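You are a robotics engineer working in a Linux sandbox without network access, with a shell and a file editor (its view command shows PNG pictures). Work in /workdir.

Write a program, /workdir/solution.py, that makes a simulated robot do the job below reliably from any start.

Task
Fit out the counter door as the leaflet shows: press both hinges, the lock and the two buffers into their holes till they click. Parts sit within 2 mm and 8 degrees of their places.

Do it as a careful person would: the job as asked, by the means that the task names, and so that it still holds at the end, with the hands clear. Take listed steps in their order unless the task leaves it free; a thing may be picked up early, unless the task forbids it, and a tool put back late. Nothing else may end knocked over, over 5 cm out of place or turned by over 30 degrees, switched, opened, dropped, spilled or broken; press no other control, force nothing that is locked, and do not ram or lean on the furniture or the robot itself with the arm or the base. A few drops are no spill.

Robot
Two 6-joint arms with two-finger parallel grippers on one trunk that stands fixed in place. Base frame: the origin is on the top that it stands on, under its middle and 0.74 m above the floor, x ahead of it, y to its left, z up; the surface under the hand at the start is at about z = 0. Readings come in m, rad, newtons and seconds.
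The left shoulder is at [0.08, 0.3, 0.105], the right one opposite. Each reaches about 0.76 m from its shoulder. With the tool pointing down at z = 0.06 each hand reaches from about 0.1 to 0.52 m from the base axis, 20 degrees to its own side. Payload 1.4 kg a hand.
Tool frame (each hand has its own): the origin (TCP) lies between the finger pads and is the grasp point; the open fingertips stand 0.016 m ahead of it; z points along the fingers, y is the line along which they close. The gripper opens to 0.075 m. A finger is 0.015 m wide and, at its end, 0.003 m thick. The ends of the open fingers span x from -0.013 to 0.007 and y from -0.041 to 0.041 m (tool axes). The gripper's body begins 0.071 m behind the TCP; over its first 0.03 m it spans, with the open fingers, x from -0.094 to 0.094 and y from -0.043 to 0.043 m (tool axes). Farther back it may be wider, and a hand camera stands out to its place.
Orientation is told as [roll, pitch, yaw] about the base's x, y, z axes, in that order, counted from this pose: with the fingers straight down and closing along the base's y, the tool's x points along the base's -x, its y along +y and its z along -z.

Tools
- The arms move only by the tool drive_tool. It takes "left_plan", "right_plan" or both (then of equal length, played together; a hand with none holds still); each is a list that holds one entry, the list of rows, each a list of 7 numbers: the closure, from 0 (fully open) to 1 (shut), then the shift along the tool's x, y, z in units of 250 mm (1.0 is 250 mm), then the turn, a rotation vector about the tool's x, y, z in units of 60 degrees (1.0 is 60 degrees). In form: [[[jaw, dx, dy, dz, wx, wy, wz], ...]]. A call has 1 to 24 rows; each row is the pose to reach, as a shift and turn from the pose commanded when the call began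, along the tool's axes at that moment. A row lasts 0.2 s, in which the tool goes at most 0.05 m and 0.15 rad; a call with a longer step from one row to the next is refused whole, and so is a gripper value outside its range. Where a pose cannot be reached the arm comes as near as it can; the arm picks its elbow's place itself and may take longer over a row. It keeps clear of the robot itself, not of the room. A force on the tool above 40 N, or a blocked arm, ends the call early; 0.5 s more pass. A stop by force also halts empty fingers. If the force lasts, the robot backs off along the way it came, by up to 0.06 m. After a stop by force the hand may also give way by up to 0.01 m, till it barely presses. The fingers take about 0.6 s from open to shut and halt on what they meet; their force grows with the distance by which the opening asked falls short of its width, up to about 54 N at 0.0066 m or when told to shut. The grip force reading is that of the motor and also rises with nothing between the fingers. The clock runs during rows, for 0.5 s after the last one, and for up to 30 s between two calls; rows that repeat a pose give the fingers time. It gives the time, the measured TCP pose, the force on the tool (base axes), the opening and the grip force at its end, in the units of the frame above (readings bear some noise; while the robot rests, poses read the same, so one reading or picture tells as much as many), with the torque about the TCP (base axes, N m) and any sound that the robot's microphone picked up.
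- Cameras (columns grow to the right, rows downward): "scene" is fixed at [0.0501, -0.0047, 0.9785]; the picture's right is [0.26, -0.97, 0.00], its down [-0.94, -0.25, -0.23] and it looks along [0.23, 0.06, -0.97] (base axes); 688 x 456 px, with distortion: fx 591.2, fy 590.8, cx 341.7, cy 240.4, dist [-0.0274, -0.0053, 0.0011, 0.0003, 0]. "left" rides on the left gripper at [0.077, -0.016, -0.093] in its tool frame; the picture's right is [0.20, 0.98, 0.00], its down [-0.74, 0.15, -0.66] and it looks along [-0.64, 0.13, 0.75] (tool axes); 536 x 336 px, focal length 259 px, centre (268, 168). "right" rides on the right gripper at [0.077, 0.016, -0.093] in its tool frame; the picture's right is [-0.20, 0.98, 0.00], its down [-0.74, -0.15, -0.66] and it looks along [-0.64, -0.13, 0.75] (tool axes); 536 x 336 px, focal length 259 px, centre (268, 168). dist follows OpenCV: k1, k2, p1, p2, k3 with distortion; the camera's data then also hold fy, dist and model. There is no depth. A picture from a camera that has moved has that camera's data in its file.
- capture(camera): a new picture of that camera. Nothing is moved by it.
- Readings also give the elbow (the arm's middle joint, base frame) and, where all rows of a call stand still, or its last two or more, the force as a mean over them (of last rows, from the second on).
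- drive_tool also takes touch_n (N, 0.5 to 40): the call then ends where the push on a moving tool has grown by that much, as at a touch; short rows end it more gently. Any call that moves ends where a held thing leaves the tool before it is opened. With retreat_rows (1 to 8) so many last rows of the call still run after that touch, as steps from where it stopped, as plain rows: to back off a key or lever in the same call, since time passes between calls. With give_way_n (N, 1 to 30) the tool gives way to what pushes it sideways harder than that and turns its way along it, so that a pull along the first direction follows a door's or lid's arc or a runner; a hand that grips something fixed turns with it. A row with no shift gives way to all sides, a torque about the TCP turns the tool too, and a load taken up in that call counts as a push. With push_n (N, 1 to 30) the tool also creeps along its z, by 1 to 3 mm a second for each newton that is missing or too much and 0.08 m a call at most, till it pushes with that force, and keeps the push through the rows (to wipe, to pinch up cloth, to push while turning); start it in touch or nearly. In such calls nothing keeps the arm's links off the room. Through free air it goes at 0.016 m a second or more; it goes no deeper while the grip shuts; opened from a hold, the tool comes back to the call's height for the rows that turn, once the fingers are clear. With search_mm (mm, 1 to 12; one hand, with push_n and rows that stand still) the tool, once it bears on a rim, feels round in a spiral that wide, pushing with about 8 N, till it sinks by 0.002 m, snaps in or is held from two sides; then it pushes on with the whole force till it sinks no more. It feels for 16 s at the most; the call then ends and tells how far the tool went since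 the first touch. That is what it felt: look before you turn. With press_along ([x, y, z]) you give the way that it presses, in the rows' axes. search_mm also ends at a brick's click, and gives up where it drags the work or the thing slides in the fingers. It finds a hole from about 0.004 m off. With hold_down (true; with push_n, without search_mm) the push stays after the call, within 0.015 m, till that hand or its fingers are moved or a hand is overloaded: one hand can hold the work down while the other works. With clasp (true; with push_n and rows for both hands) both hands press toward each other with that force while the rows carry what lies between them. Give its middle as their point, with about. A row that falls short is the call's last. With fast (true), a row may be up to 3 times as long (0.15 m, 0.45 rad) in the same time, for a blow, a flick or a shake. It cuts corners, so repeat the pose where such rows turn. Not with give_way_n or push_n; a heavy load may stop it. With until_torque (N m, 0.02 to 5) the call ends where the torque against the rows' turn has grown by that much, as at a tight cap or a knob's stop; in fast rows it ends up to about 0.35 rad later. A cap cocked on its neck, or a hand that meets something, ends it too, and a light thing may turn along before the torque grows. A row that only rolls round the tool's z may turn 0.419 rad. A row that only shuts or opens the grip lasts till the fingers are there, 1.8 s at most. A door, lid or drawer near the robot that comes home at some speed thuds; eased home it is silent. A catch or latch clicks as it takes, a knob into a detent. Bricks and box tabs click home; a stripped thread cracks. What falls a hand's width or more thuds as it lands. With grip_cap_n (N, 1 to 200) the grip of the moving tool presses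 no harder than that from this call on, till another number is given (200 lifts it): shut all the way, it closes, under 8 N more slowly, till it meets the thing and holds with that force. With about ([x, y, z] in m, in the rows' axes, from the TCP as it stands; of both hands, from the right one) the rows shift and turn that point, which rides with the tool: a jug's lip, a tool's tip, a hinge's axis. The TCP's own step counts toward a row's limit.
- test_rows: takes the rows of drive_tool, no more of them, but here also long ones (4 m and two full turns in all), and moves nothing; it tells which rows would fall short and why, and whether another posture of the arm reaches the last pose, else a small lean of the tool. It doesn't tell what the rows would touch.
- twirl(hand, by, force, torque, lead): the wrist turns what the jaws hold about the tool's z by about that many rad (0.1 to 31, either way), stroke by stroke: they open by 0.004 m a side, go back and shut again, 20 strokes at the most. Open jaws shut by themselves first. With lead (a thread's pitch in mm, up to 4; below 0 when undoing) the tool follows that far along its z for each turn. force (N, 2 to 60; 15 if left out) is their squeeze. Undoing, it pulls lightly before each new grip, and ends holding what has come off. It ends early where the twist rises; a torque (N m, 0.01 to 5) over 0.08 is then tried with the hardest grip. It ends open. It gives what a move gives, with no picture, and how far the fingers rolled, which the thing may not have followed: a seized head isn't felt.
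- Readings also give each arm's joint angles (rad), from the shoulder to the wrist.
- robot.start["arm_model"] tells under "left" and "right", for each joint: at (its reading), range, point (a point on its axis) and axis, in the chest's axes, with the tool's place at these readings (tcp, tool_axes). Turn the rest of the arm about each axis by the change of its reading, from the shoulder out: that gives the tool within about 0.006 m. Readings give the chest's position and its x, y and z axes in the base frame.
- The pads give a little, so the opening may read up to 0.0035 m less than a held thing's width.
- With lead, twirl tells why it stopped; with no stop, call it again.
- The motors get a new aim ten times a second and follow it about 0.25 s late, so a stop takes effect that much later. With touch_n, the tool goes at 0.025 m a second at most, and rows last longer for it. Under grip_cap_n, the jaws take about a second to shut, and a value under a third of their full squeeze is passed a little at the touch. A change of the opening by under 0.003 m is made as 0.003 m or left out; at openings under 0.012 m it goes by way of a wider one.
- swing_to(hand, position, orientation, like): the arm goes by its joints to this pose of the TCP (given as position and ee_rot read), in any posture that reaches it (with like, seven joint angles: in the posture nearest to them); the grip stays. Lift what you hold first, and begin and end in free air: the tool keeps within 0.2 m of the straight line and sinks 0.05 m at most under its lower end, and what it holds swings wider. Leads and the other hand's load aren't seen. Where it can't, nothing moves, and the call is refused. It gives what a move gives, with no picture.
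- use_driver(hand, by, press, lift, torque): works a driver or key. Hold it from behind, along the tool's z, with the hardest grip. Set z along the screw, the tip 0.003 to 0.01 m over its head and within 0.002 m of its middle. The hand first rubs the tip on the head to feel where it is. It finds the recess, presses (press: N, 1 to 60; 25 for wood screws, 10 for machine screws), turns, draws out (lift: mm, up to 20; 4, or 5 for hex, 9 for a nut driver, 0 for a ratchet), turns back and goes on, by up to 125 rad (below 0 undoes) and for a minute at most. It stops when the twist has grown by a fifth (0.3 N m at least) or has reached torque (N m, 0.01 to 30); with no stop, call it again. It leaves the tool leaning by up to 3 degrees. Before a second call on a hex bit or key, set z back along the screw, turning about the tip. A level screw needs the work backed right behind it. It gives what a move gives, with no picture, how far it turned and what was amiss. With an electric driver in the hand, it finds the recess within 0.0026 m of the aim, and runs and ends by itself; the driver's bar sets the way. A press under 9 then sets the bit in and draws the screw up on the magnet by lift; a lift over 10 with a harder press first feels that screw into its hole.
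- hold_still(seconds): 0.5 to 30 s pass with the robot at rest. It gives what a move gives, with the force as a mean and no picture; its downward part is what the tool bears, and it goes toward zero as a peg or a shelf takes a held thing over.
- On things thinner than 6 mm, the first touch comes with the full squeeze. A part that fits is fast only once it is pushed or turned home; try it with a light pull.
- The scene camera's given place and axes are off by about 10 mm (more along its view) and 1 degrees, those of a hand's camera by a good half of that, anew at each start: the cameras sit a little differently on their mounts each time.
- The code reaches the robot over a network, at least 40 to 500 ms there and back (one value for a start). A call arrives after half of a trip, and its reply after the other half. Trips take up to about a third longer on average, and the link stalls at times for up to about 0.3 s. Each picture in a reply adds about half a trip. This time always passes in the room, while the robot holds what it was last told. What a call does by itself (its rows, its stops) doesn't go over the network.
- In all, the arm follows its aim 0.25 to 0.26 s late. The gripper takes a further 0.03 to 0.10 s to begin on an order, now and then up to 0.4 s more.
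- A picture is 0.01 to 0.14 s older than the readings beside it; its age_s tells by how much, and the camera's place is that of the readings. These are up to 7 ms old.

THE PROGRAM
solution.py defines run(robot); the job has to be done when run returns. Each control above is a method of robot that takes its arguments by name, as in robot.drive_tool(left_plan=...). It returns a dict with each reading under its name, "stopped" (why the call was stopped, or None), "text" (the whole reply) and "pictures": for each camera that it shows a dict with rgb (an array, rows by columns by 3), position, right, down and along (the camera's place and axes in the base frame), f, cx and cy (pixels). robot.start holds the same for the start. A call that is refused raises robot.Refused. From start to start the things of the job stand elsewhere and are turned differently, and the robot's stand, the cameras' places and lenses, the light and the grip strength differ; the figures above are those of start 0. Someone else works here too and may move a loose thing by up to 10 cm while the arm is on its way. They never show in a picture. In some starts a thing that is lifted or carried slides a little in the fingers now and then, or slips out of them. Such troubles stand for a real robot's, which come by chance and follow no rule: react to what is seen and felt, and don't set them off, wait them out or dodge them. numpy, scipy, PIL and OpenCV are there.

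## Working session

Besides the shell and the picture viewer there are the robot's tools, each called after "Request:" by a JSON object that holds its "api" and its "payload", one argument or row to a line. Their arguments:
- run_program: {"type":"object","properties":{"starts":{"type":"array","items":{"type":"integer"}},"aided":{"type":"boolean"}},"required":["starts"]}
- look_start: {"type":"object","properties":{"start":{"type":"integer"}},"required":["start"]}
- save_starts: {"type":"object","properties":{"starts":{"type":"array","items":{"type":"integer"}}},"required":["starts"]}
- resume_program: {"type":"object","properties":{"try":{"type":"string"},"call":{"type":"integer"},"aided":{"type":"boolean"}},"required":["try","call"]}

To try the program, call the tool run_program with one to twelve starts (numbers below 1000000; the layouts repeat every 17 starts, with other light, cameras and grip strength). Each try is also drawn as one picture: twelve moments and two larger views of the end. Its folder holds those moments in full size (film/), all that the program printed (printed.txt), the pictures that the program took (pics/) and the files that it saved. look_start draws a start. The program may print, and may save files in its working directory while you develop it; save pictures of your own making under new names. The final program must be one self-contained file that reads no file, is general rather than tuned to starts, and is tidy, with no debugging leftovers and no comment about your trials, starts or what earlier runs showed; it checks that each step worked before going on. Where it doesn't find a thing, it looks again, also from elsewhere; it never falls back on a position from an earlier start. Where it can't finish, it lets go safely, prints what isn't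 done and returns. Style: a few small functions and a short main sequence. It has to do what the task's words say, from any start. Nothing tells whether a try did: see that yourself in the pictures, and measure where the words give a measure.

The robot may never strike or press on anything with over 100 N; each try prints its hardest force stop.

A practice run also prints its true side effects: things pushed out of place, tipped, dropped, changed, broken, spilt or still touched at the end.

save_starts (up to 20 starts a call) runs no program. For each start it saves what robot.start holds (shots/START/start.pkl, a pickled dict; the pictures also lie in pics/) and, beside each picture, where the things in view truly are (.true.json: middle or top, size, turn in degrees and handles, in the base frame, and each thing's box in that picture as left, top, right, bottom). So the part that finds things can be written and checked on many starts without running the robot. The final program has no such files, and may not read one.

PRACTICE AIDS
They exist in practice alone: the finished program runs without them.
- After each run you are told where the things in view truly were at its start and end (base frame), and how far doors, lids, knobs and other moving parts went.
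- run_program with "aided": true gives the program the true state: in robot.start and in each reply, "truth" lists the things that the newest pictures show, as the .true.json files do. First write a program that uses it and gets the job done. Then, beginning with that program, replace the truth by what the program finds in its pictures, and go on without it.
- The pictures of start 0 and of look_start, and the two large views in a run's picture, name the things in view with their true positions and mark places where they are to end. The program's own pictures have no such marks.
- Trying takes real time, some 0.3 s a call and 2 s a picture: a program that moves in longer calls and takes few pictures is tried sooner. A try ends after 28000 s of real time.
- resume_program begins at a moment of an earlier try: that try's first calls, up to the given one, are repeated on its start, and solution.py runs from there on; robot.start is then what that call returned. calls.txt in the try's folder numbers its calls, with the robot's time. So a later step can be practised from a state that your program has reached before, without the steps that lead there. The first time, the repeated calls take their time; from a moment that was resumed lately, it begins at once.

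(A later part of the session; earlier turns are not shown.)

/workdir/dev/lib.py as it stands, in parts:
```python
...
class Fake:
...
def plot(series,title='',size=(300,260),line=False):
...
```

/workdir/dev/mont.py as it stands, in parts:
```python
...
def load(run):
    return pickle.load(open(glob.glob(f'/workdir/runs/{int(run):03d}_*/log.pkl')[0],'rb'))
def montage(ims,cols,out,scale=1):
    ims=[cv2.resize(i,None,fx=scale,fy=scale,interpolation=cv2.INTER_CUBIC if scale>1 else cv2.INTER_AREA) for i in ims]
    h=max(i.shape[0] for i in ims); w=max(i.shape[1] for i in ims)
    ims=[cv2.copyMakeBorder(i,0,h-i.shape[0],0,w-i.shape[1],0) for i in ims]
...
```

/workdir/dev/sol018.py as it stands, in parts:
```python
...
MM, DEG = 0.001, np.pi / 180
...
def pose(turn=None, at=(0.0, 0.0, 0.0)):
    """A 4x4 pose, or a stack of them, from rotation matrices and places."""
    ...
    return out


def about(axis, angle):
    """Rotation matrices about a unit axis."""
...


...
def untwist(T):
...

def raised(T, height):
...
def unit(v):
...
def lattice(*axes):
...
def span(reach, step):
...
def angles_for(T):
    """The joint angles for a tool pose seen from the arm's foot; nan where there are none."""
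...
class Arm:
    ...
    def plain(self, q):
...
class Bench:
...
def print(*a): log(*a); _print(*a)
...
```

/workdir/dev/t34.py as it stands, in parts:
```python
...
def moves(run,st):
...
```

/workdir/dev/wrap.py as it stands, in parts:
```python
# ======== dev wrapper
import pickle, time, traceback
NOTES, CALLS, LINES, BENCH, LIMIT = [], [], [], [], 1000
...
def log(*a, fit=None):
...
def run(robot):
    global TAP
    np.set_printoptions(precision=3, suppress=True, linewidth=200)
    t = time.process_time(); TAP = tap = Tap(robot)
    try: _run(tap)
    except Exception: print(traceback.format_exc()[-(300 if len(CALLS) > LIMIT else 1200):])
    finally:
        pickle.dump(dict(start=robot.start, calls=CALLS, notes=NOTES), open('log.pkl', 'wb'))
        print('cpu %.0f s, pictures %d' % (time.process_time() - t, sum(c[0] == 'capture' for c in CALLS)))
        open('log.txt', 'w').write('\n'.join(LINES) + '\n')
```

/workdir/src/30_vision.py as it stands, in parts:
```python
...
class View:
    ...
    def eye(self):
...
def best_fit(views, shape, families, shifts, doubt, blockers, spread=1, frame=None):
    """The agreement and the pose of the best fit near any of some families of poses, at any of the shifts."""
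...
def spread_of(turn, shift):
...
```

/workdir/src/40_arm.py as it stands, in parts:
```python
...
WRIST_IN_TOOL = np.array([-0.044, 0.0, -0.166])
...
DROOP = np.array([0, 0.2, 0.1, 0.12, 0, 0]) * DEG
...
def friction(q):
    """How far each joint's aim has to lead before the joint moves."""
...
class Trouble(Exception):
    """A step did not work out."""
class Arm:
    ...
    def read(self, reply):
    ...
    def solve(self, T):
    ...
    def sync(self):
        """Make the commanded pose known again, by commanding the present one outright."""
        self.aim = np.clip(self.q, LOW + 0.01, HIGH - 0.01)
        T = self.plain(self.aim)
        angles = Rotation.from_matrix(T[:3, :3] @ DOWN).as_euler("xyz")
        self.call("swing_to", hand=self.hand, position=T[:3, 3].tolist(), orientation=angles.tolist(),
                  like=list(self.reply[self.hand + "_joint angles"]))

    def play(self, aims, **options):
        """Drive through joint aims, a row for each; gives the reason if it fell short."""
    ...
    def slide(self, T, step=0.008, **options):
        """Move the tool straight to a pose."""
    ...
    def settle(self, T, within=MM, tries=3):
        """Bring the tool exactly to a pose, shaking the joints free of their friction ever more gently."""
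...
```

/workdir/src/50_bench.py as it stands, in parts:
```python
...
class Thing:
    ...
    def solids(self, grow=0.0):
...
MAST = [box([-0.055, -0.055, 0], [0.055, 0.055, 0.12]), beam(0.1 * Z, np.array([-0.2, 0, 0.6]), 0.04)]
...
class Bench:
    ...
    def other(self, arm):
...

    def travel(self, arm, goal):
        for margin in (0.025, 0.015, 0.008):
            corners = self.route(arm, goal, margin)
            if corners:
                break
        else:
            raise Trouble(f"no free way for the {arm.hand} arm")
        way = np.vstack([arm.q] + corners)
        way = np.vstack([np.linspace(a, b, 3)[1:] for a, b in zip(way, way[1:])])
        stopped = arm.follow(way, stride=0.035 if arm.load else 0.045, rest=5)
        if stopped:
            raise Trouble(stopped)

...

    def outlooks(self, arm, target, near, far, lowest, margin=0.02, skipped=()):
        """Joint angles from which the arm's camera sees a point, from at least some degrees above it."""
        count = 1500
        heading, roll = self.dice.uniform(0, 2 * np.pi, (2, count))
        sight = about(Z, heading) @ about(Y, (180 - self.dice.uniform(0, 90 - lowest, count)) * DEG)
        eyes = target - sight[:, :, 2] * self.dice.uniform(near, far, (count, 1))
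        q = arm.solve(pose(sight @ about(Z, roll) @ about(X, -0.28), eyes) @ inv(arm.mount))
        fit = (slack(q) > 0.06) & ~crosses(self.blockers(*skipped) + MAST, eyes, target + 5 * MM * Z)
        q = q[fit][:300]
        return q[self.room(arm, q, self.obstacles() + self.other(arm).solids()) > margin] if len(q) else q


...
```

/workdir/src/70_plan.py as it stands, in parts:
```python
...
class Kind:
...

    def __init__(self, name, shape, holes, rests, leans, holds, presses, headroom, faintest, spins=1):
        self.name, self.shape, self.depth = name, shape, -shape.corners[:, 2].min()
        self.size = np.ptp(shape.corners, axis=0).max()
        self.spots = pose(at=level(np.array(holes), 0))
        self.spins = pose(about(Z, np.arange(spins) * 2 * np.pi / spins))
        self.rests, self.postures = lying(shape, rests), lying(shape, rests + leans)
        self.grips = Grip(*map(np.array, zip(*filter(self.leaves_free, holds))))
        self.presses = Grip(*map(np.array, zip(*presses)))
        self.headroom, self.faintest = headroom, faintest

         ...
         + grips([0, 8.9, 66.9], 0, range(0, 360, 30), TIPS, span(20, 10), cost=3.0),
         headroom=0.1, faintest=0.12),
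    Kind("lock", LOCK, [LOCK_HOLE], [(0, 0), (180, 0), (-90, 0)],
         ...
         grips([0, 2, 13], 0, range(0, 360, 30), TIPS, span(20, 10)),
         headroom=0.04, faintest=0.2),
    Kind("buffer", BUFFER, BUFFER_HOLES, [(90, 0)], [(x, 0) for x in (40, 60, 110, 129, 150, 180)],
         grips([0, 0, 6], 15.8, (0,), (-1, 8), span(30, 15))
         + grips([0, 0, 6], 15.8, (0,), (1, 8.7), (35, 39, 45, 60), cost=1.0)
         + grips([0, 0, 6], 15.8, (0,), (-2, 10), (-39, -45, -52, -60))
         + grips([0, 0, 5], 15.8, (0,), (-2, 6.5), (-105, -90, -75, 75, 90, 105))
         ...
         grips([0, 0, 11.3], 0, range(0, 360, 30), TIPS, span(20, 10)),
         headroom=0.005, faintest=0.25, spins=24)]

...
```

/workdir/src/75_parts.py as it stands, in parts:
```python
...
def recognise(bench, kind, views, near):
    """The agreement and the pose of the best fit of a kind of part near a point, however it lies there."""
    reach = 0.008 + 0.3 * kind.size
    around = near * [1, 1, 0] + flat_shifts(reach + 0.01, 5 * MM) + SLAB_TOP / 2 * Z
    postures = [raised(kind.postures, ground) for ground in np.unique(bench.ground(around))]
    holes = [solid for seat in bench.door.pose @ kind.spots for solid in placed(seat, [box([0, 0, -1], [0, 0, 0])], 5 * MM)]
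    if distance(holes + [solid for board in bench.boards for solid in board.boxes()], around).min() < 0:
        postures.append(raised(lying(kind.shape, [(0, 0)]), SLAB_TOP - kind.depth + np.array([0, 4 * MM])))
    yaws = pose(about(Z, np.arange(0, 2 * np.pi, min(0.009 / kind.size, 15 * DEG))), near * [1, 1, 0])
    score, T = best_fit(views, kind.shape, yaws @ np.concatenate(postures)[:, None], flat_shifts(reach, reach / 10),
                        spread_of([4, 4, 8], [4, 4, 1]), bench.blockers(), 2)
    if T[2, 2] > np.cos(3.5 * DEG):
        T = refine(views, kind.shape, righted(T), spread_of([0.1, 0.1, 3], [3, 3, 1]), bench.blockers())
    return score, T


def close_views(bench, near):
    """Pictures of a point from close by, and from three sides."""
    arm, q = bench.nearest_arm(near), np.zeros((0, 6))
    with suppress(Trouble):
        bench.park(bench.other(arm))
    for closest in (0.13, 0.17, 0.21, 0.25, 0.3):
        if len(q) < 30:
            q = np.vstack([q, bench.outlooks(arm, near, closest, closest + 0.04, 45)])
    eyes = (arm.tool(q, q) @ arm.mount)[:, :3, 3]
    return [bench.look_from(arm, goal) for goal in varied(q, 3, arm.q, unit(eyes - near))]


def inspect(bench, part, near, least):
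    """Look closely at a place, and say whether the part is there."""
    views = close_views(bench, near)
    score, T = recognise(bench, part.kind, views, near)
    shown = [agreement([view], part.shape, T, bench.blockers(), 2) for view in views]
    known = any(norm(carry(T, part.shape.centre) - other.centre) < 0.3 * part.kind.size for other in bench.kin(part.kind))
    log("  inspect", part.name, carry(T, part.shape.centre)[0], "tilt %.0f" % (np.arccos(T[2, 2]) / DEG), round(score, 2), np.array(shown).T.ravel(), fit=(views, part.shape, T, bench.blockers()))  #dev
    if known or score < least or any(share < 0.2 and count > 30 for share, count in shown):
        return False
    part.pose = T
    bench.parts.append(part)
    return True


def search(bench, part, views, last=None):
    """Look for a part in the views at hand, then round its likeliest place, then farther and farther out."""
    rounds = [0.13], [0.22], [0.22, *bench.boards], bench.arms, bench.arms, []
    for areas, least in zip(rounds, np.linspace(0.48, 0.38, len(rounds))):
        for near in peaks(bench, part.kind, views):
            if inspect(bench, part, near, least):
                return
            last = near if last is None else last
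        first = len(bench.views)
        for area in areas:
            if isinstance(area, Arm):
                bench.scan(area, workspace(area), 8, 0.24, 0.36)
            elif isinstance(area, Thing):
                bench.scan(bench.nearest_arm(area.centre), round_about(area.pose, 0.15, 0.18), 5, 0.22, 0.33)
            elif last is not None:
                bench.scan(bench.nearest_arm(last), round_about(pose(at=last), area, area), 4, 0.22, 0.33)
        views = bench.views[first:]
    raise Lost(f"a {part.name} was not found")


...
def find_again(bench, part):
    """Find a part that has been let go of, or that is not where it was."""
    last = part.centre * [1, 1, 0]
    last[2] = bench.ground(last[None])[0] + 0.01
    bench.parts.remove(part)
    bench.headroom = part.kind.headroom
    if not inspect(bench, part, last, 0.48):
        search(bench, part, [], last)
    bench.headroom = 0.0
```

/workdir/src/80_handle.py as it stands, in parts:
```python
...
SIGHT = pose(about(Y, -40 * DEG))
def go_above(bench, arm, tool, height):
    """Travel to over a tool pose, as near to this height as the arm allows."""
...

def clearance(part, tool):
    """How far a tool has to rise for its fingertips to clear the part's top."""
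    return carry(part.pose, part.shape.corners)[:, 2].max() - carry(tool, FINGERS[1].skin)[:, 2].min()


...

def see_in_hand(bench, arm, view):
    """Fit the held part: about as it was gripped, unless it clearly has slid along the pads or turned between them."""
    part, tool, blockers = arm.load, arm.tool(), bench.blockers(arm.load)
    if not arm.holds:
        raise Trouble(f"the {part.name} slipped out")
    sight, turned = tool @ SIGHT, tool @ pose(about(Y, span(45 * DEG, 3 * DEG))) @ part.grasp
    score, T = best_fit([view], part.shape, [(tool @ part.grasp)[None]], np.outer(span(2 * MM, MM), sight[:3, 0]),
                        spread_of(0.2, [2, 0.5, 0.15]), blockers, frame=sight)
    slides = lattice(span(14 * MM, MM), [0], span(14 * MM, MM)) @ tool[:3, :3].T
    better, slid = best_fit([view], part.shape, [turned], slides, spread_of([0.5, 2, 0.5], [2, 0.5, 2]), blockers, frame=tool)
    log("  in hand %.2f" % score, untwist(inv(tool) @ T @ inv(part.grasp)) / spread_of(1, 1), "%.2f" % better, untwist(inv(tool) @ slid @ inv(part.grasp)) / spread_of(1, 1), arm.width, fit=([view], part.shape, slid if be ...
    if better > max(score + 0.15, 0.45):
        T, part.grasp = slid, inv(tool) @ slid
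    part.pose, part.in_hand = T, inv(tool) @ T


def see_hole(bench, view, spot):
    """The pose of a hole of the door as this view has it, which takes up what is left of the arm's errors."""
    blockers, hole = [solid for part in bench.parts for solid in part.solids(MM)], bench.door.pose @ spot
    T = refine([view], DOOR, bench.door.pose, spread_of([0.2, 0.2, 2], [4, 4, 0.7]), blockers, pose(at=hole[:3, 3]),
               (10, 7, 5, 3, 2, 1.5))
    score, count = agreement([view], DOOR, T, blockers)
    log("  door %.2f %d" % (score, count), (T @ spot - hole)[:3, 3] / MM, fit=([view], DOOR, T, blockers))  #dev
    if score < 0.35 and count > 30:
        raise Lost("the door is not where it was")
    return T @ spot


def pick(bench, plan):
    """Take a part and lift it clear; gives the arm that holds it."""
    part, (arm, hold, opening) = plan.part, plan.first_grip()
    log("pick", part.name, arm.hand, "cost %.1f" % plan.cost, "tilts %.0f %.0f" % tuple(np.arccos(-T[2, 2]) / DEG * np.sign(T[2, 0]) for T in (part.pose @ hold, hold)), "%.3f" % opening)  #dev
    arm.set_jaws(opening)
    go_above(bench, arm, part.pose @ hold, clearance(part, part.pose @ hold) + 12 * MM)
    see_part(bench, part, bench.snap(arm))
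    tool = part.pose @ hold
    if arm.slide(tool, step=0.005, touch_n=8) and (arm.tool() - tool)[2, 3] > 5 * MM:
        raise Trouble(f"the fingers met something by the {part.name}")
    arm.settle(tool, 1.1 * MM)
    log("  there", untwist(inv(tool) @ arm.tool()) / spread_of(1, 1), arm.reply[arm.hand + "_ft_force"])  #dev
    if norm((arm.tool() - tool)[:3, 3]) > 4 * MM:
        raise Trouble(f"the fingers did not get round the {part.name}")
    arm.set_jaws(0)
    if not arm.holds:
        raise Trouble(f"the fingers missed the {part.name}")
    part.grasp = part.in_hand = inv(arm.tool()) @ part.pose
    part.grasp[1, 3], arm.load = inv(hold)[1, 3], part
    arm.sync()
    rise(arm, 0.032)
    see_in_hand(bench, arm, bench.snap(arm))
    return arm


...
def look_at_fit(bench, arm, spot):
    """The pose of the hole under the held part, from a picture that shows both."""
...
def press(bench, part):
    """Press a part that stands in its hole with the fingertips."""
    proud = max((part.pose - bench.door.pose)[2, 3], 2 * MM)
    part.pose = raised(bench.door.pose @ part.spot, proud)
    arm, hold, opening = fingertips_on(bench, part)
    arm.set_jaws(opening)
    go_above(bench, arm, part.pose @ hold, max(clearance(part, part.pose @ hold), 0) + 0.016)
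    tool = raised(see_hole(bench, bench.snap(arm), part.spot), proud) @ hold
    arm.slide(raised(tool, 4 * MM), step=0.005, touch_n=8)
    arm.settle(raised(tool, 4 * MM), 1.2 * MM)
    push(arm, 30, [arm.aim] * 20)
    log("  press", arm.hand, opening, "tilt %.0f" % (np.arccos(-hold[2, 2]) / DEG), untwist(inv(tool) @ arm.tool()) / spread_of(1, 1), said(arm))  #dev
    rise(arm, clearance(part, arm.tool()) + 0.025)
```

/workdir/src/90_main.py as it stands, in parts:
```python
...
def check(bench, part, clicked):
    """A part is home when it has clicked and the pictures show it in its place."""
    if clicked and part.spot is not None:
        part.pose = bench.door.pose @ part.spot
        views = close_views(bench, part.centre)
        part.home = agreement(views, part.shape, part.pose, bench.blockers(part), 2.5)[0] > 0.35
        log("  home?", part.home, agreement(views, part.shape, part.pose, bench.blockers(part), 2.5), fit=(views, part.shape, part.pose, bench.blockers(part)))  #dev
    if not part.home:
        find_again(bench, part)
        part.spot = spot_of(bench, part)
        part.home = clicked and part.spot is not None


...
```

View /workdir/v/a.png

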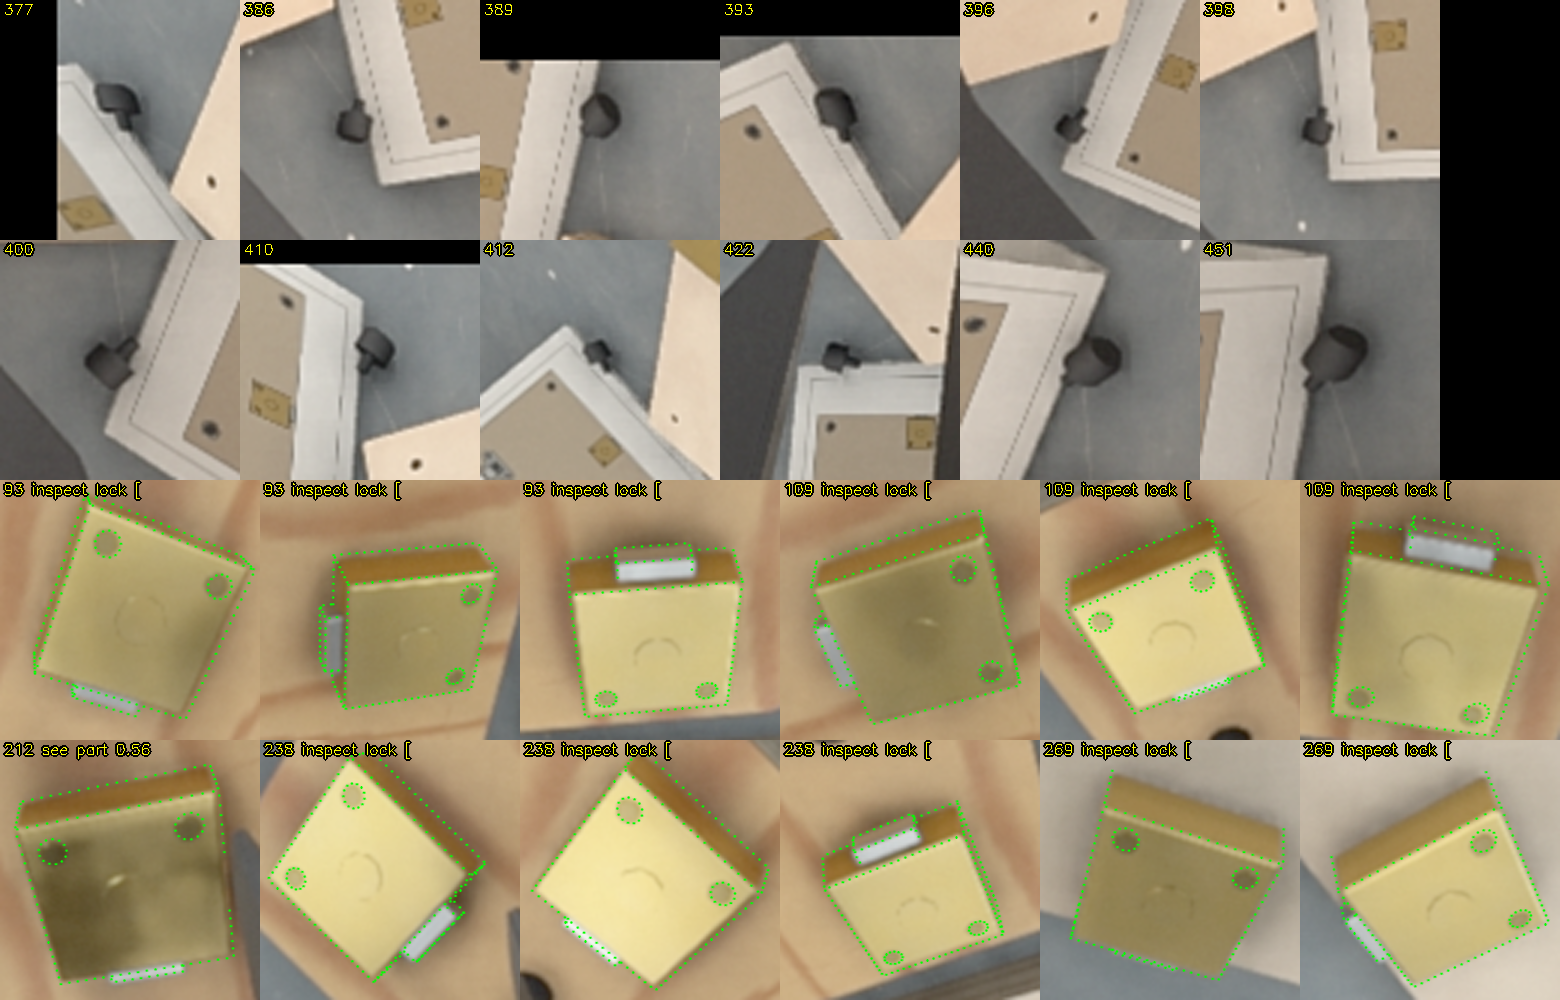

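```bash
cd /workdir; grep -n "LEAFLET" src/*.py | cut -c1-100; python - <<'E'
import re
def sub(f,a,b,n=1):
    s=open('src/'+f).read(); assert s.count(a)>=1,(f,a); open('src/'+f,'w').write(s.replace(a,b) if n==0 else s.replace(a,b,n))
# a stop of one arm resets both commanded poses
sub('50_bench.py','''    def travel(self, arm, goal):
''','''    def travel(self, arm, goal):
        arm.sync()
''')
sub('40_arm.py','''        """Make the commanded pose known again, by commanding the present one outright."""''','''        """Make the commanded pose, which a stop of either arm resets, known again by commanding the present one."""''')
sub('75_parts.py','''def close_views(bench, near):
    """Pictures of a point from close by, and from three sides."""''','''def close_views(bench, near, part):
    """Pictures of a point of a part from close by, and from three sides."""''')
sub('75_parts.py',"bench.outlooks(arm, near, closest, closest + 0.04, 45)","bench.outlooks(arm, near, closest, closest + 0.04, 45, part)")
sub('75_parts.py',"views = close_views(bench, near)","views = close_views(bench, near, part)")
sub('90_main.py',"close_views(bench, part.centre)","close_views(bench, part.centre, part)")
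sub('50_bench.py',"lowest, margin=0.02, skipped=()):","lowest, skipped=None):")
sub('50_bench.py',"self.blockers(*skipped) + MAST, eyes","self.blockers(skipped) + MAST, eyes")
sub('50_bench.py',"self.other(arm).solids()) > margin] if","self.other(arm).solids()) > 0.02] if")
sub('75_parts.py',"SLAB_TOP - kind.depth + np.array([0, 4 * MM])","SLAB_TOP - kind.depth + np.array([0, 3, 6]) * MM")
sub('75_parts.py','''def inspect(bench, part, near, least):''','''def inspect(bench, part, near, leniency=0.0):''')
sub('75_parts.py',"score < least or","score < part.kind.fair_fit - leniency or")
sub('75_parts.py',"for areas, least in zip(rounds, np.linspace(0.48, 0.38, len(rounds))):","for areas, leniency in zip(rounds, np.linspace(0, 0.1, len(rounds))):")
sub('75_parts.py',"inspect(bench, part, near, least)","inspect(bench, part, near, leniency)")
sub('75_parts.py',"inspect(bench, part, last, 0.48)","inspect(bench, part, last)")
sub('70_plan.py',"headroom, faintest, spins=1):","headroom, faintest, fair_fit, spins=1):")
sub('70_plan.py',"self.headroom, self.faintest = headroom, faintest","self.headroom, self.faintest, self.fair_fit = headroom, faintest, fair_fit")
sub('70_plan.py',"faintest=0.12)","faintest=0.12, fair_fit=0.45)")
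sub('70_plan.py',"faintest=0.2)","faintest=0.2, fair_fit=0.4)")
sub('70_plan.py',"faintest=0.25, spins=24)","faintest=0.25, fair_fit=0.58, spins=24)")
sub('70_plan.py',"(35, 39, 45, 60), cost=1.0)","(35, 39, 45, 60))")
sub('70_plan.py',"(-39, -45, -52, -60))","(-39, -45, -52, -60), cost=14.0)")
s=open('src/80_handle.py').read()
old=s[s.index("def see_in_hand"):s.index("def see_hole")]
new='''def see_in_hand(bench, arm, view):
    """Fit the held part: as it was gripped, unless it clearly has sunk between the pads or shifted some other way."""
    part, tool, blockers = arm.load, arm.tool(), bench.blockers(arm.load)
    if not arm.holds:
        raise Trouble(f"the {part.name} slipped out")
    sight, gripped = tool @ SIGHT, (tool @ part.grasp)[None]
    fits = [best_fit([view], part.shape, [gripped], shifts, spread_of(0.2, [1, 0.5, 0.15]), blockers, frame=sight)
            for shifts in (np.outer(span(1.5 * MM, 0.5 * MM), sight[:3, 0]), np.outer(np.arange(2.5, 14, 0.5) * MM, -Z))]
    turned = tool @ pose(about(Y, span(45 * DEG, 3 * DEG))) @ part.grasp
    slides = lattice(span(14 * MM, MM), [0], span(14 * MM, MM)) @ tool[:3, :3].T
    fits.append(best_fit([view], part.shape, [turned], slides, spread_of([0.5, 2, 0.5], [2, 0.5, 2]), blockers, frame=tool))
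    best = np.argmax([max(score, 0.22) - doubt for (score, _), doubt in zip(fits, (0, 0.08, 0.22))])
    part.pose = fits[best][1]
    log("  in hand", best, np.array([s for s, _ in fits]), untwist(inv(tool) @ part.pose @ inv(part.grasp)) / spread_of(1, 1), arm.width, fit=([view], part.shape, part.pose, blockers))  #dev
    part.in_hand = inv(tool) @ part.pose
    if best:
        part.grasp = part.in_hand


'''
s=s.replace(old,new)
s=s.replace('''    if arm.slide(tool, step=0.005, touch_n=8) and (arm.tool() - tool)[2, 3] > 5 * MM:
        raise Trouble(f"the fingers met something by the {part.name}")
''','''    descend(arm, tool)
''')
s=s.replace('''    arm.slide(raised(tool, 4 * MM), step=0.005, touch_n=8)
''','''    descend(arm, raised(tool, 4 * MM))
''')
s=s.replace('''def clearance(part, tool):''','''def descend(arm, tool):
    """Come down to a pose, ready to stop at a touch; the joints' friction may pass for one."""
    for _ in range(2):
        if not arm.slide(tool, step=0.005, touch_n=8) or (arm.tool() - tool)[2, 3] < 6 * MM:
            return
    raise Trouble("the fingers met something")


def clearance(part, tool):''')
open('src/80_handle.py','w').write(s)
E
cat > dev/e11.py <<'E'
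# ---- experiment: ways of lowering a buffer
_fit = fit
def fit(bench, kind):
    if kind.name == 'buffer': _fit(bench, kind)
def shaken(arm, T, size):
    q = arm.solve(T); path = np.linspace(arm.q, q, 20) - DROOP
    shakes = np.repeat(size * (-1.0) ** np.arange(10), 2)[:, None] * [1, 1, -1, 1, -1, 1]
    arm.play(list(path + shakes * friction(q)) + [q - DROOP] * 2)
DONE = []
def insert(bench, arm, seat):
    part, depth, spot = arm.load, arm.load.kind.depth, inv(bench.door.pose) @ seat
    go_above(bench, arm, seat @ inv(part.in_hand), depth + 0.018)
    hole = look_at_fit(bench, arm, spot)
    arm.settle(raised(hole, depth + 7 * MM) @ inv(part.in_hand))
    for k, off in enumerate(np.repeat([[0, 0], [1, 0], [-1, 0], [0, 1], [0, -1], [2, 0], [-2, 0]], 3, 0)):
        if k % 3 == 0: hole = look_at_fit(bench, arm, spot)
        out = unit((arm.tool()[:3, :3] @ -WRIST_IN_TOOL) * [1, 1, 0]); B = np.array([out, np.cross(Z, out), Z])
        aim = pose(at=off @ B[:2] * MM) @ hole
        where = lambda: B @ (arm.tool() @ part.in_hand - hole)[:3, 3] / MM
        arm.settle(raised(aim, depth + 2.5 * MM) @ inv(part.in_hand), 0.7 * MM); a = where()
        goal = raised(aim, depth - 7 * MM) @ inv(part.in_hand)
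        arm.slide(goal, step=0.002) if k % 3 == 0 else shaken(arm, goal, (1.0, 1.35)[k % 3 - 1])
        log('HOP', k % 3, off, a.round(1), where().round(1), arm.reply[arm.hand + '_ft_force'], arm.width)
        arm.slide(raised(hole, depth + 6 * MM) @ inv(part.in_hand), step=0.003)
        if not arm.holds: break
    raise SystemError('end of experiment')
E
sed -i 's/print(traceback.format_exc()\[-(300 if len(CALLS) > LIMIT else 1200):\])/print(str(sys.exc_info()[1]) if sys.exc_info()[0] is SystemError else traceback.format_exc()[-1000:])/; s/^import pickle, time, traceback/import pickle, sys, time, traceback/' dev/wrap.py
sed -i 's/^    try: _run(tap)/    try: _run(tap)/' dev/wrap.py; dev/build.sh wrap.py e11.py
```

```text
src/20_shapes.py:112:LEAFLET = slab(oblong(-210, 210, 0, 306), 3)
src/20_shapes.py:113:LEAFLET_LEAN = pose(about(X, 60 * DEG))
1738 solution.py
```

Request:
{"api": "run_program", "payload": {
  "starts": [19,21,23,25,27,31]
}}

```text
start 19: the program ran to its end; ended at 1005 s after 335 calls; force stops 0; side effects: none; picture: runs/019_start19/film.png
truly, at the start (base frame, m): counter door blank middle [0.28, 0.018, 0.009], turned -92.0 degrees; concealed hinge middle [0.388, 0.267, 0.046], turned -1.0 degrees; concealed hinge middle [0.328, -0.237, 0.046], turned 176.0 degrees; brass cupboard lock middle [0.321, -0.306, 0.016], turned 166.0 degrees; door buffer middle [0.295, 0.385, 0.008], turned 16.0 degrees; door buffer middle [0.393, -0.19, 0.008], turned 110.0 degrees; hinge parts board middle [0.348, 0.268, 0.009], turned -91.0 degrees; lock parts board middle [0.288, -0.234, 0.009], turned -94.0 degrees; counter door leaflet middle [0.569, -0.045, 0.133], turned -91.0 degrees
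truly, at the end (base frame, m): counter door blank middle [0.28, 0.018, 0.009], turned -92.0 degrees; concealed hinge middle [0.328, -0.237, 0.046], turned 176.0 degrees; brass cupboard lock middle [0.321, -0.306, 0.016], turned 166.0 degrees; door buffer middle [0.202, 0.16, 0.025], turned -164.0 degrees; door buffer middle [0.393, -0.19, 0.008], turned 110.0 degrees; hinge parts board middle [0.348, 0.268, 0.009], turned -91.0 degrees
Trying again: a pose was out of reach
end of experiment
cpu 129 s, pictures 63

start 21: the program ran to its end; ended at 1113 s after 319 calls; force stops 0; side effects: none; picture: runs/019_start21/film.png
truly, at the start (base frame, m): counter door blank middle [0.279, -0.088, 0.009], turned 12.0 degrees; concealed hinge middle [0.379, 0.228, 0.046], turned 6.0 degrees; concealed hinge middle [0.384, -0.357, 0.046], turned 161.0 degrees; brass cupboard lock middle [0.308, -0.308, 0.016], turned -19.0 degrees; door buffer middle [0.257, 0.321, 0.008], turned 164.0 degrees; door buffer middle [0.212, -0.274, 0.008], turned 72.0 degrees; lock parts board middle [0.346, -0.344, 0.009], turned -109.0 degrees; hinge parts board middle [0.339, 0.224, 0.009], turned -84.0 degrees; counter door leaflet middle [0.568, -0.027, 0.133], turned -90.0 degrees
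truly, at the end (base frame, m): counter door blank middle [0.279, -0.088, 0.009], turned 12.0 degrees; concealed hinge middle [0.379, 0.228, 0.046], turned 6.0 degrees; concealed hinge middle [0.384, -0.357, 0.046], turned 161.0 degrees; brass cupboard lock middle [0.308, -0.308, 0.016], turned -19.0 degrees; door buffer middle [0.161, -0.194, 0.025], turned -111.0 degrees; door buffer middle [0.212, -0.274, 0.008], turned 72.0 degrees; lock parts board middle [0.346, -0.344, 0.009], turned -109.0 degrees
end of experiment
cpu 107 s, pictures 58

start 23: the program ran to its end; ended at 979 s after 317 calls; force stops 0; side effects: none; picture: runs/019_start23/film.png
truly, at the start (base frame, m): counter door blank middle [0.288, -0.05, 0.009], turned -94.0 degrees; concealed hinge middle [0.37, 0.206, 0.046], turned -3.0 degrees; concealed hinge middle [0.385, -0.307, 0.046], turned -178.0 degrees; brass cupboard lock middle [0.296, -0.287, 0.016], turned 2.0 degrees; door buffer middle [0.301, 0.301, 0.008], turned -75.0 degrees; door buffer middle [0.423, -0.383, 0.008], turned -70.0 degrees; lock parts board middle [0.345, -0.308, 0.009], turned -88.0 degrees; hinge parts board middle [0.33, 0.208, 0.009], turned -93.0 degrees; counter door leaflet middle [0.571, 0.032, 0.133], turned -91.0 degrees
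truly, at the end (base frame, m): counter door blank middle [0.288, -0.05, 0.009], turned -94.0 degrees; concealed hinge middle [0.37, 0.206, 0.046], turned -3.0 degrees; concealed hinge middle [0.385, -0.307, 0.046], turned -178.0 degrees; brass cupboard lock middle [0.296, -0.287, 0.016], turned 2.0 degrees; door buffer middle [0.222, 0.103, 0.026], turned 175.0 degrees; door buffer middle [0.423, -0.383, 0.008], turned -70.0 degrees
end of experiment
cpu 107 s, pictures 58

start 25: the program ran to its end; ended at 975 s after 345 calls; force stops 0; side effects: none; picture: runs/019_start25/film.png
truly, at the start (base frame, m): counter door blank middle [0.276, -0.047, 0.009], turned 136.0 degrees; concealed hinge middle [0.367, 0.232, 0.046], turned 4.0 degrees; concealed hinge middle [0.36, -0.305, 0.046], turned -180.0 degrees; brass cupboard lock middle [0.272, -0.282, 0.016], turned 0.0 degrees; door buffer middle [0.221, -0.36, 0.008], turned -108.0 degrees; lock parts board middle [0.32, -0.305, 0.009], turned -90.0 degrees; hinge parts board middle [0.327, 0.229, 0.009], turned -86.0 degrees; counter door leaflet middle [0.575, -0.087, 0.133], turned -90.0 degrees
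truly, at the end (base frame, m): counter door blank middle [0.277, -0.047, 0.009], turned 136.0 degrees; concealed hinge middle [0.367, 0.232, 0.046], turned 4.0 degrees; concealed hinge middle [0.36, -0.305, 0.046], turned -180.0 degrees; brass cupboard lock middle [0.272, -0.282, 0.016], turned 0.0 degrees; door buffer middle [0.23, 0.109, 0.025], turned -100.0 degrees; door buffer middle [0.221, -0.36, 0.008], turned -108.0 degrees; lock parts board middle [0.32, -0.305, 0.009], turned -90.0 degrees
Trying again: stopped in row 6 (left hand): the held thing left the tool; the commanded pose is now the measured one
end of experiment
cpu 114 s, pictures 70

start 27: the program ran to its end; ended at 1020 s after 320 calls; force stops 0; side effects: none; picture: runs/019_start27/film.png
truly, at the start (base frame, m): counter door blank middle [0.255, -0.037, 0.009], turned -94.0 degrees; concealed hinge middle [0.367, 0.218, 0.046], turned 0.0 degrees; concealed hinge middle [0.357, -0.315, 0.046], turned 177.0 degrees; brass cupboard lock middle [0.27, -0.288, 0.016], turned -3.0 degrees; door buffer middle [0.329, 0.329, 0.008], turned 42.0 degrees; door buffer middle [0.418, -0.352, 0.008], turned 169.0 degrees; lock parts board middle [0.317, -0.313, 0.009], turned -93.0 degrees; hinge parts board middle [0.327, 0.217, 0.009], turned -90.0 degrees; counter door leaflet middle [0.573, -0.038, 0.133], turned -93.0 degrees
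truly, at the end (base frame, m): counter door blank middle [0.257, -0.038, 0.009], turned -95.0 degrees; concealed hinge middle [0.367, 0.218, 0.046], turned 0.0 degrees; concealed hinge middle [0.357, -0.315, 0.046], turned 177.0 degrees; brass cupboard lock middle [0.27, -0.288, 0.016], turned -3.0 degrees; door buffer middle [0.192, 0.108, 0.024], turned 155.0 degrees; door buffer middle [0.418, -0.352, 0.008], turned 169.0 degrees
end of experiment
cpu 103 s, pictures 58

start 31: the program ran to its end; ended at 1068 s after 331 calls; force stops 0; side effects: none; picture: runs/019_start31/film.png
truly, at the start (base frame, m): counter door blank middle [0.3, 0.028, 0.009], turned -3.0 degrees; concealed hinge middle [0.36, 0.231, 0.046], turned 0.0 degrees; concealed hinge middle [0.36, -0.305, 0.046], turned 180.0 degrees; brass cupboard lock middle [0.221, -0.255, 0.015], turned 28.0 degrees; door buffer middle [0.245, 0.336, 0.008], turned -51.0 degrees; door buffer middle [0.209, -0.366, 0.008], turned 144.0 degrees; lock parts board middle [0.32, -0.305, 0.009], turned -90.0 degrees; hinge parts board middle [0.32, 0.23, 0.009], turned -90.0 degrees; counter door leaflet middle [0.577, -0.045, 0.133], turned -90.0 degrees
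truly, at the end (base frame, m): counter door blank middle [0.3, 0.028, 0.009], turned -3.0 degrees; concealed hinge middle [0.36, 0.231, 0.046], turned 0.0 degrees; concealed hinge middle [0.36, -0.305, 0.046], turned 180.0 degrees; brass cupboard lock middle [0.221, -0.255, 0.015], turned 28.0 degrees; door buffer middle [0.424, -0.093, 0.01], turned 108.0 degrees; door buffer middle [0.209, -0.366, 0.008], turned 144.0 degrees; lock parts board middle [0.32, -0.305, 0.009], turned -90.0 degrees; hinge parts board middle [0.32, 0.23, 0.009], turned -90.0 degrees
end of experiment
cpu 111 s, pictures 58
```

```bash
cd /workdir; for s in 19 21 23 25 27 31; do echo == $s; grep -E "pick|HOP" runs/019_start$s/log.txt | cut -d' ' -f1,3- | sed 's/HOP //; s/  */ /g; s/\[ /[/g' | awk '/pick/{print;next}{n++; printf "%s%s",$0,(n%3==0?"\n":" | ")}' | sed -E 's/\] \[[^]]*,[^]]*\] 0\.0[0-9]*/]/g; s/\| [0-9]+ [12] \[[^]]*\]/|/g'; done
```

```text
== 19
163 pick buffer left cost 17.5 tilts 0 -90 0.030
194 pick buffer left cost 7.9 tilts -49 39 0.030
223 pick buffer left cost 3.5 tilts -0 0 0.030
241 0 [0 0] [-0.3 0. 11.3] [-1.3 0.2 6.2] | [-0.4 -0.5 11.9] [-0.5 -1.6 8.1] | [0.1 0.1 10.8] [-1.3 0.2 6.3]
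257 0 [1 0] [1. 0.5 11.7] [1.9 -0.7 8. ] | [1.9 -0.6 10.2] [1.9 -1.9 7.9] | [1. -0.6 11.8] [-0. 0.3 6.8]
269 0 [-1 0] [-1.1 -0.4 11.3] [-1. 0.6 7. ] | [-0.8 -0.3 11.5] [-0. -1.5 7.7] | [-1.1 -0.5 10.7] [-1.6 -1.2 7.5]
282 0 [0 1] [-0. -0.7 12.4] [-0.5 -0.7 7.5] | [-0.5 1.5 12.1] [0.7 -0.5 7.2] | [0.8 1.8 10.6] [-0.1 1.1 3.5]
296 0 [0 -1] [0.1 -1.2 11.8] [-0.2 -1.1 7.3] | [-0.2 -1.6 11.1] [1.2 -2.6 7.6] | [0.3 -0.8 11.8] [-0. -0.2 6.6]
306 0 [2 0] [2.3 -0.1 11.2] [1.9 0.1 7.1] | [1.7 0.4 11.6] [2.2 -0.3 7.8] | [2.4 -0.5 11.1] [2.8 -0.9 7.3]
319 0 [-2 0] [-1.7 -0. 11.5] [-2. 1.2 7.3] | [-1.7 -0.3 11. ] [-1.1 -0.7 7.3] | [-1.7 1. 11.3] [-3.1 -0.2 7.3]
== 21
160 pick buffer left cost 17.9 tilts -0 90 0.030
190 pick buffer right cost 8.0 tilts -50 39 0.030
212 0 [0 0] [-1.2 -0.7 11.4] [0.2 -0.2 3.8] | [0.7 2.4 11. ] [-0.6 -1. 4.1] | [0. -0.1 11.5] [-0.4 -0.4 4. ]
227 0 [1 0] [0.2 0.6 10.2] [0.8 -0. 3.5] | [0.3 -0.9 11.4] [0.1 -0.6 3.9] | [0.8 -0.5 11.1] [0.4 -0.1 3.6]
243 0 [-1 0] [-1.1 -0.5 10.8] [0.3 -0.1 4.7] | [-1. 1.5 10.6] [1.1 0.5 4.5] | [-1.2 -0.5 11. ] [0.5 0. 4.7]
258 0 [0 1] [0.3 0.1 11.2] [0.3 0.5 3.9] | [0.8 1.8 9.5] [2.5 1.6 9. ] | [0.4 1.8 10.8] [2.8 2.2 9. ]
272 0 [0 -1] [-0.2 -0.4 11.2] [0.5 -0.1 3.7] | [-0.1 -1.3 10.3] [0.1 -2.6 8.7] | [-0.5 -0.7 10.8] [0.1 -0.7 3.9]
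287 0 [2 0] [0.9 0. 11.2] [1.3 -0.2 4. ] | [3.3 -0.3 10.7] [4.6 -1.6 8.7] | [1.4 0.3 11.7] [1.1 -0.3 3.9]
303 0 [-2 0] [-3.3 -0.7 11. ] [0.9 -0.5 5.1] | [-3. 0.8 9.4] [-1.6 0.7 8.7] | [-0.9 -0.7 10.9] [0.8 -0.1 7. ]
== 23
166 pick buffer left cost 17.5 tilts -0 90 0.030
193 pick buffer left cost 8.3 tilts -45 45 0.030
217 0 [0 0] [-0.6 -0.2 10.8] [1.8 -2.1 7.6] | [0.3 -0.4 11.1] [1.4 -2. 7.8] | [0.8 0.2 10.5] [-0. -0.4 3.9]
232 0 [1 0] [0.4 -0.3 11.1] [1.8 -2.9 7.6] | [0.9 -0.5 11.1] [1.6 -1.9 7.6] | [1. 0.4 11.3] [2.9 -0.7 7.5]
246 0 [-1 0] [-1.1 -0.2 11. ] [0.5 -2.7 7.2] | [-1.1 0.4 11.5] [0.5 -0. 7.7] | [-1.1 0.7 11.1] [-0.4 -0.7 7.4]
259 0 [0 1] [0.3 0.5 11.5] [1.4 -1.9 7.8] | [0.2 0.7 11.2] [0.5 -0.8 7.1] | [-0.1 0.3 11.2] [-0.3 0.2 4.6]
274 0 [0 -1] [-0.2 -2.5 11.1] [0.8 -4.2 7.3] | [-0.2 -1.5 11.4] [1.4 -3.8 7.6] | [-0.1 -2.3 11.3] [0.4 -3.2 7.6]
288 0 [2 0] [2.3 0.4 11.3] [3.4 -3.2 7.6] | [2.4 -0.2 11.2] [3.2 -1.5 7.8] | [1.7 -0.1 11.4] [3. -1. 7.5]
301 0 [-2 0] [-1.9 0.2 11.1] [-0.8 -2.3 7.5] | [-1.8 1.1 10.5] [-0.8 0.4 6.8] | [-2.4 -0. 11.1] [-1. 0.2 7. ]
== 25
161 pick buffer left cost 8.3 tilts -50 39 0.030
209 pick buffer left cost 18.1 tilts 0 -90 0.030
234 pick buffer left cost 9.1 tilts -50 39 0.030
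252 0 [0 0] [-0.3 0.4 10.6] [-0.2 -0.5 2.8] | [0.4 0.1 11.3] [0. -0.9 8.1] | [0.7 0. 10.9] [0.4 0.1 2.5]
268 0 [1 0] [0.6 0.1 10.7] [3.9 -0.8 8.8] | [0.4 -0.1 11.2] [2.5 -0.7 8.5] | [0.5 0.3 11.4] [2.9 0.6 8.7]
278 0 [-1 0] [-0.5 -0.4 11.4] [-0.2 -0.3 4.8] | [-1.1 -0.3 11.6] [-0.5 -1.7 8.4] | [-1.6 -0.4 10.8] [0.1 0.5 4.6]
293 0 [0 1] [0.5 1.5 11.2] [0.6 0.2 3. ] | [0.3 0.7 11.6] [0.4 -1. 8.3] | [-0.2 0.8 11.1] [0.1 0.2 3.3]
305 0 [0 -1] [-0.2 -1.8 11.6] [2.3 -2.4 8.3] | [0.4 -1.3 11.7] [1.9 -2.2 8.6] | [-0.4 -1.3 11.3] [0.9 -0.7 7.8]
316 0 [2 0] [2.1 -0.7 11.3] [4.7 -2. 8.5] | [2.9 0.5 10.7] [3.7 -0.5 8.9] | [1.9 0.2 11.1] [4. 0.2 9. ]
330 0 [-2 0] [-1.4 0.7 11.1] [-1.4 0.7 6.9] | [-2. -0.6 11.3] [-0.5 0.1 8.6] | [-1.5 0.3 10.9] [-0.6 1.1 4.5]
== 27
158 pick buffer left cost 17.4 tilts -2 -90 0.030
187 pick buffer left cost 8.3 tilts -45 45 0.030
208 0 [0 0] [0.1 -0.2 10.8] [0.1 -1.7 10.3] | [0.2 0.4 10.5] [0.5 -0.1 9.8] | [-0. -1.5 11.5] [1. -1.8 10.1]
224 0 [1 0] [0.9 -0.7 11.5] [3.7 -0.3 9.6] | [0.8 -0.8 11.9] [2.2 0.1 8.5] | [1.2 0.3 11.5] [1.4 0.1 4.7]
240 0 [-1 0] [-1.5 0.3 12.7] [0.5 0.1 6.1] | [-0.8 0.1 12.2] [0.3 0.2 6. ] | [-1.1 0.1 12.3] [0.8 0.4 4.9]
256 0 [0 1] [0.2 1.1 12. ] [2.4 2. 9.8] | [-0.1 0.4 11.5] [0.2 -0.2 5.4] | [1.6 1.9 11.5] [3.3 2.2 9.8]
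272 0 [0 -1] [0.9 -1.2 12.7] [1.3 -0.8 8.6] | [0.7 -0.4 11.6] [0.9 -0.9 6.6] | [0. -0.4 11.6] [0.8 -0.1 6.3]
287 0 [2 0] [2.4 0.1 11.9] [3.4 -0.3 10. ] | [1.8 -0.1 12.2] [3.1 -1. 9.9] | [1.7 -0.4 11.5] [3.2 -0.3 9. ]
303 0 [-2 0] [-3.1 -0.2 11.1] [-0.1 -0.2 7.1] | [-2.1 -0.4 11.6] [-0.5 -0.3 8.7] | [-2.2 0.2 12.3] [-1. -0.2 8.5]
== 31
164 pick buffer left cost 18.5 tilts 2 90 0.030
191 pick buffer right cost 9.3 tilts -54 35 0.030
218 0 [0 0] [0.5 1. 10.1] [-0.3 1.8 4.7] | [1.1 0.8 11.9] [-1.2 2. 5.5] | [-0.5 0.6 10. ] [-0.8 1.8 5.2]
234 0 [1 0] [0.3 -0.3 10.5] [1.8 2.2 4.5] | [-0.1 1.6 10.8] [-0.1 1.7 6.1] | [-0.4 -1.5 9.1] [-0.8 -0.1 3.1]
250 0 [-1 0] [-0.7 -0.8 9.3] [-1.5 2.2 4.2] | [-2.2 1.7 10.7] [-1.8 1.8 5.2] | [-0.7 1.3 10.9] [-0.4 0. 3.6]
266 0 [0 1] [-1.1 3.6 11.2] [-0.4 2.3 4.6] | [-1. -0.5 8.8] [-1.4 3.7 5.4] | [0. 1.8 11.4] [-0. 1.9 5.3]
282 0 [0 -1] [1.1 -1. 10.3] [0.4 0.9 4.7] | [0.1 -1. 11.5] [-0.4 2. 6.5] | [-0.9 -0.9 10.3] [-0.1 -0.1 3.5]
298 0 [2 0] [0.7 0.1 11.8] [0.8 1.9 4.6] | [0.2 0.6 9.8] [0.9 2.1 5.9] | [2.8 -0.4 9.3] [4.5 2.2 5.6]
314 0 [-2 0] [-3.5 0.9 10.5] [-3.1 2.6 4.3] | [-2.4 -0.8 10.7] [-2.8 2.2 6. ] | [-1.8 1.7 11.8] [-2.3 2.7 5.6]
```

```bash
cd /workdir/dev; cat > t37.py <<'E'
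from t34 import *
ims=[]; S=[[] for j in range(6)]
for st in (19,21,23,25,27,31):
    r=Fake(); r.start=pickle.load(open(f'/workdir/shots/{st}/start.pkl','rb')); b=Bench(r); P=[]
    for m in moves(19,st):
        if m['n']>200 and not m['stopped'] and 'push_n' not in m['kw']:
            a=b.arms[m['hand']=='right']; T=a.plain(m['q']); J=np.array([np.r_[(a.plain(m['q']+1e-5*e)-T)[:3,3],Rotation.from_matrix(a.plain(m['q']+1e-5*e)[:3,:3]@T[:3,:3].T).as_rotvec()]/1e-5 for e in np.eye(6)]).T
            P.append((-J.T@np.r_[m['F'],m['M']],(m['aims'][-1]-m['q'])/DEG))
    P=np.array(P)
    for j in range(6): S[j].append((P[:,1,j],P[:,0,j]))
montage([plot(S[j],'j%d torque vs lead'%j,(420,300)) for j in range(6)],3,'../v/a.png')
E
python t37.py
```

```text
(no output)
```

View /workdir/v/a.png

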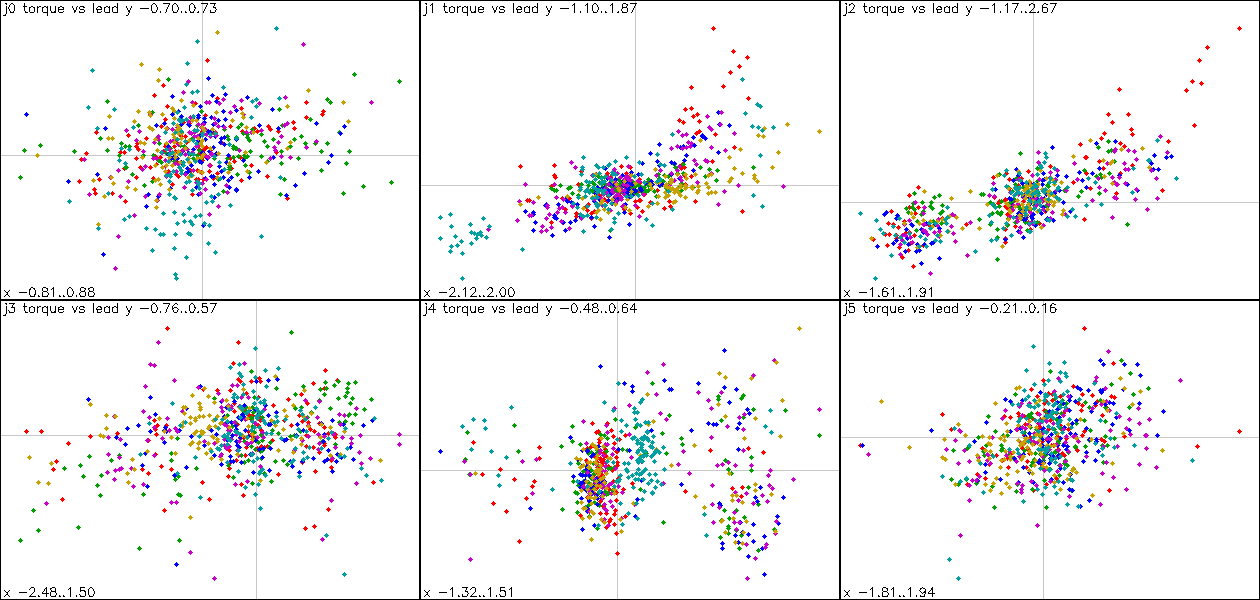

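```bash
cd /workdir/dev; cat > t38.py <<'E'
from t34 import *
def jac(a,q):
    T=a.plain(q); return np.array([np.r_[(a.plain(q+1e-5*e)-T)[:3,3],Rotation.from_matrix(a.plain(q+1e-5*e)[:3,:3]@T[:3,:3].T).as_rotvec()]/1e-5 for e in np.eye(6)]).T
R=[]
for run,st in ((18,2),(18,4),(18,6),(18,7),(17,0),(17,7)):
    r=Fake(); r.start=pickle.load(open(f'/workdir/shots/{st}/start.pkl','rb')); b=Bench(r)
    for m in moves(run,st):
        if 'push_n' in m['kw'] and 'search_mm' not in m['kw'] and not m['stopped'] and np.allclose(m['aims'][0],m['aims'][-1],atol=1e-4):
            a=b.arms[m['hand']=='right']; T0=a.plain(m['aims'][-1]); d=T0[:3,:3]@np.array(m['kw'].get('press_along',Z)); tau=-jac(a,m['q']).T@np.r_[m['F'],m['M']]
            aims=angles_for(inv(a.plain_foot)@pose(T0[:3,:3],T0[:3,3]+np.arange(0,.06,.0005)[:,None]*d))
            R.append((aims-m['q'],tau,friction(m['q']),st))
print(len(R))
K=np.array([80,80,80,20,20,20.])
for it in range(12):
    P=[]
    for lead,tau,f,st in R:
        pred=tau/K+f*np.tanh(tau/(.5*K*f+1e-9))*.8; k=np.nanargmin((((lead-pred)*[1,1,1,.3,.3,.3])**2).sum(1)); P.append((lead[k],tau,f))
    P=np.array(P)
    for j in (3,4,5):
        Ks=np.arange(6,90.); l,t,f=P[:,:,j].T
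        K[j]=Ks[np.argmin([np.abs(l-t/k-.8*f*np.tanh(t/(.5*k*f))).sum() for k in Ks])]
print(K); montage([plot([(P[:,1,j],P[:,0,j]/DEG)],'j%d lead vs torque'%j,(420,260)) for j in range(6)],3,'../v/a.png')
E
python t38.py
```

```text
116
[80. 80. 80. 12. 89. 89.]
```

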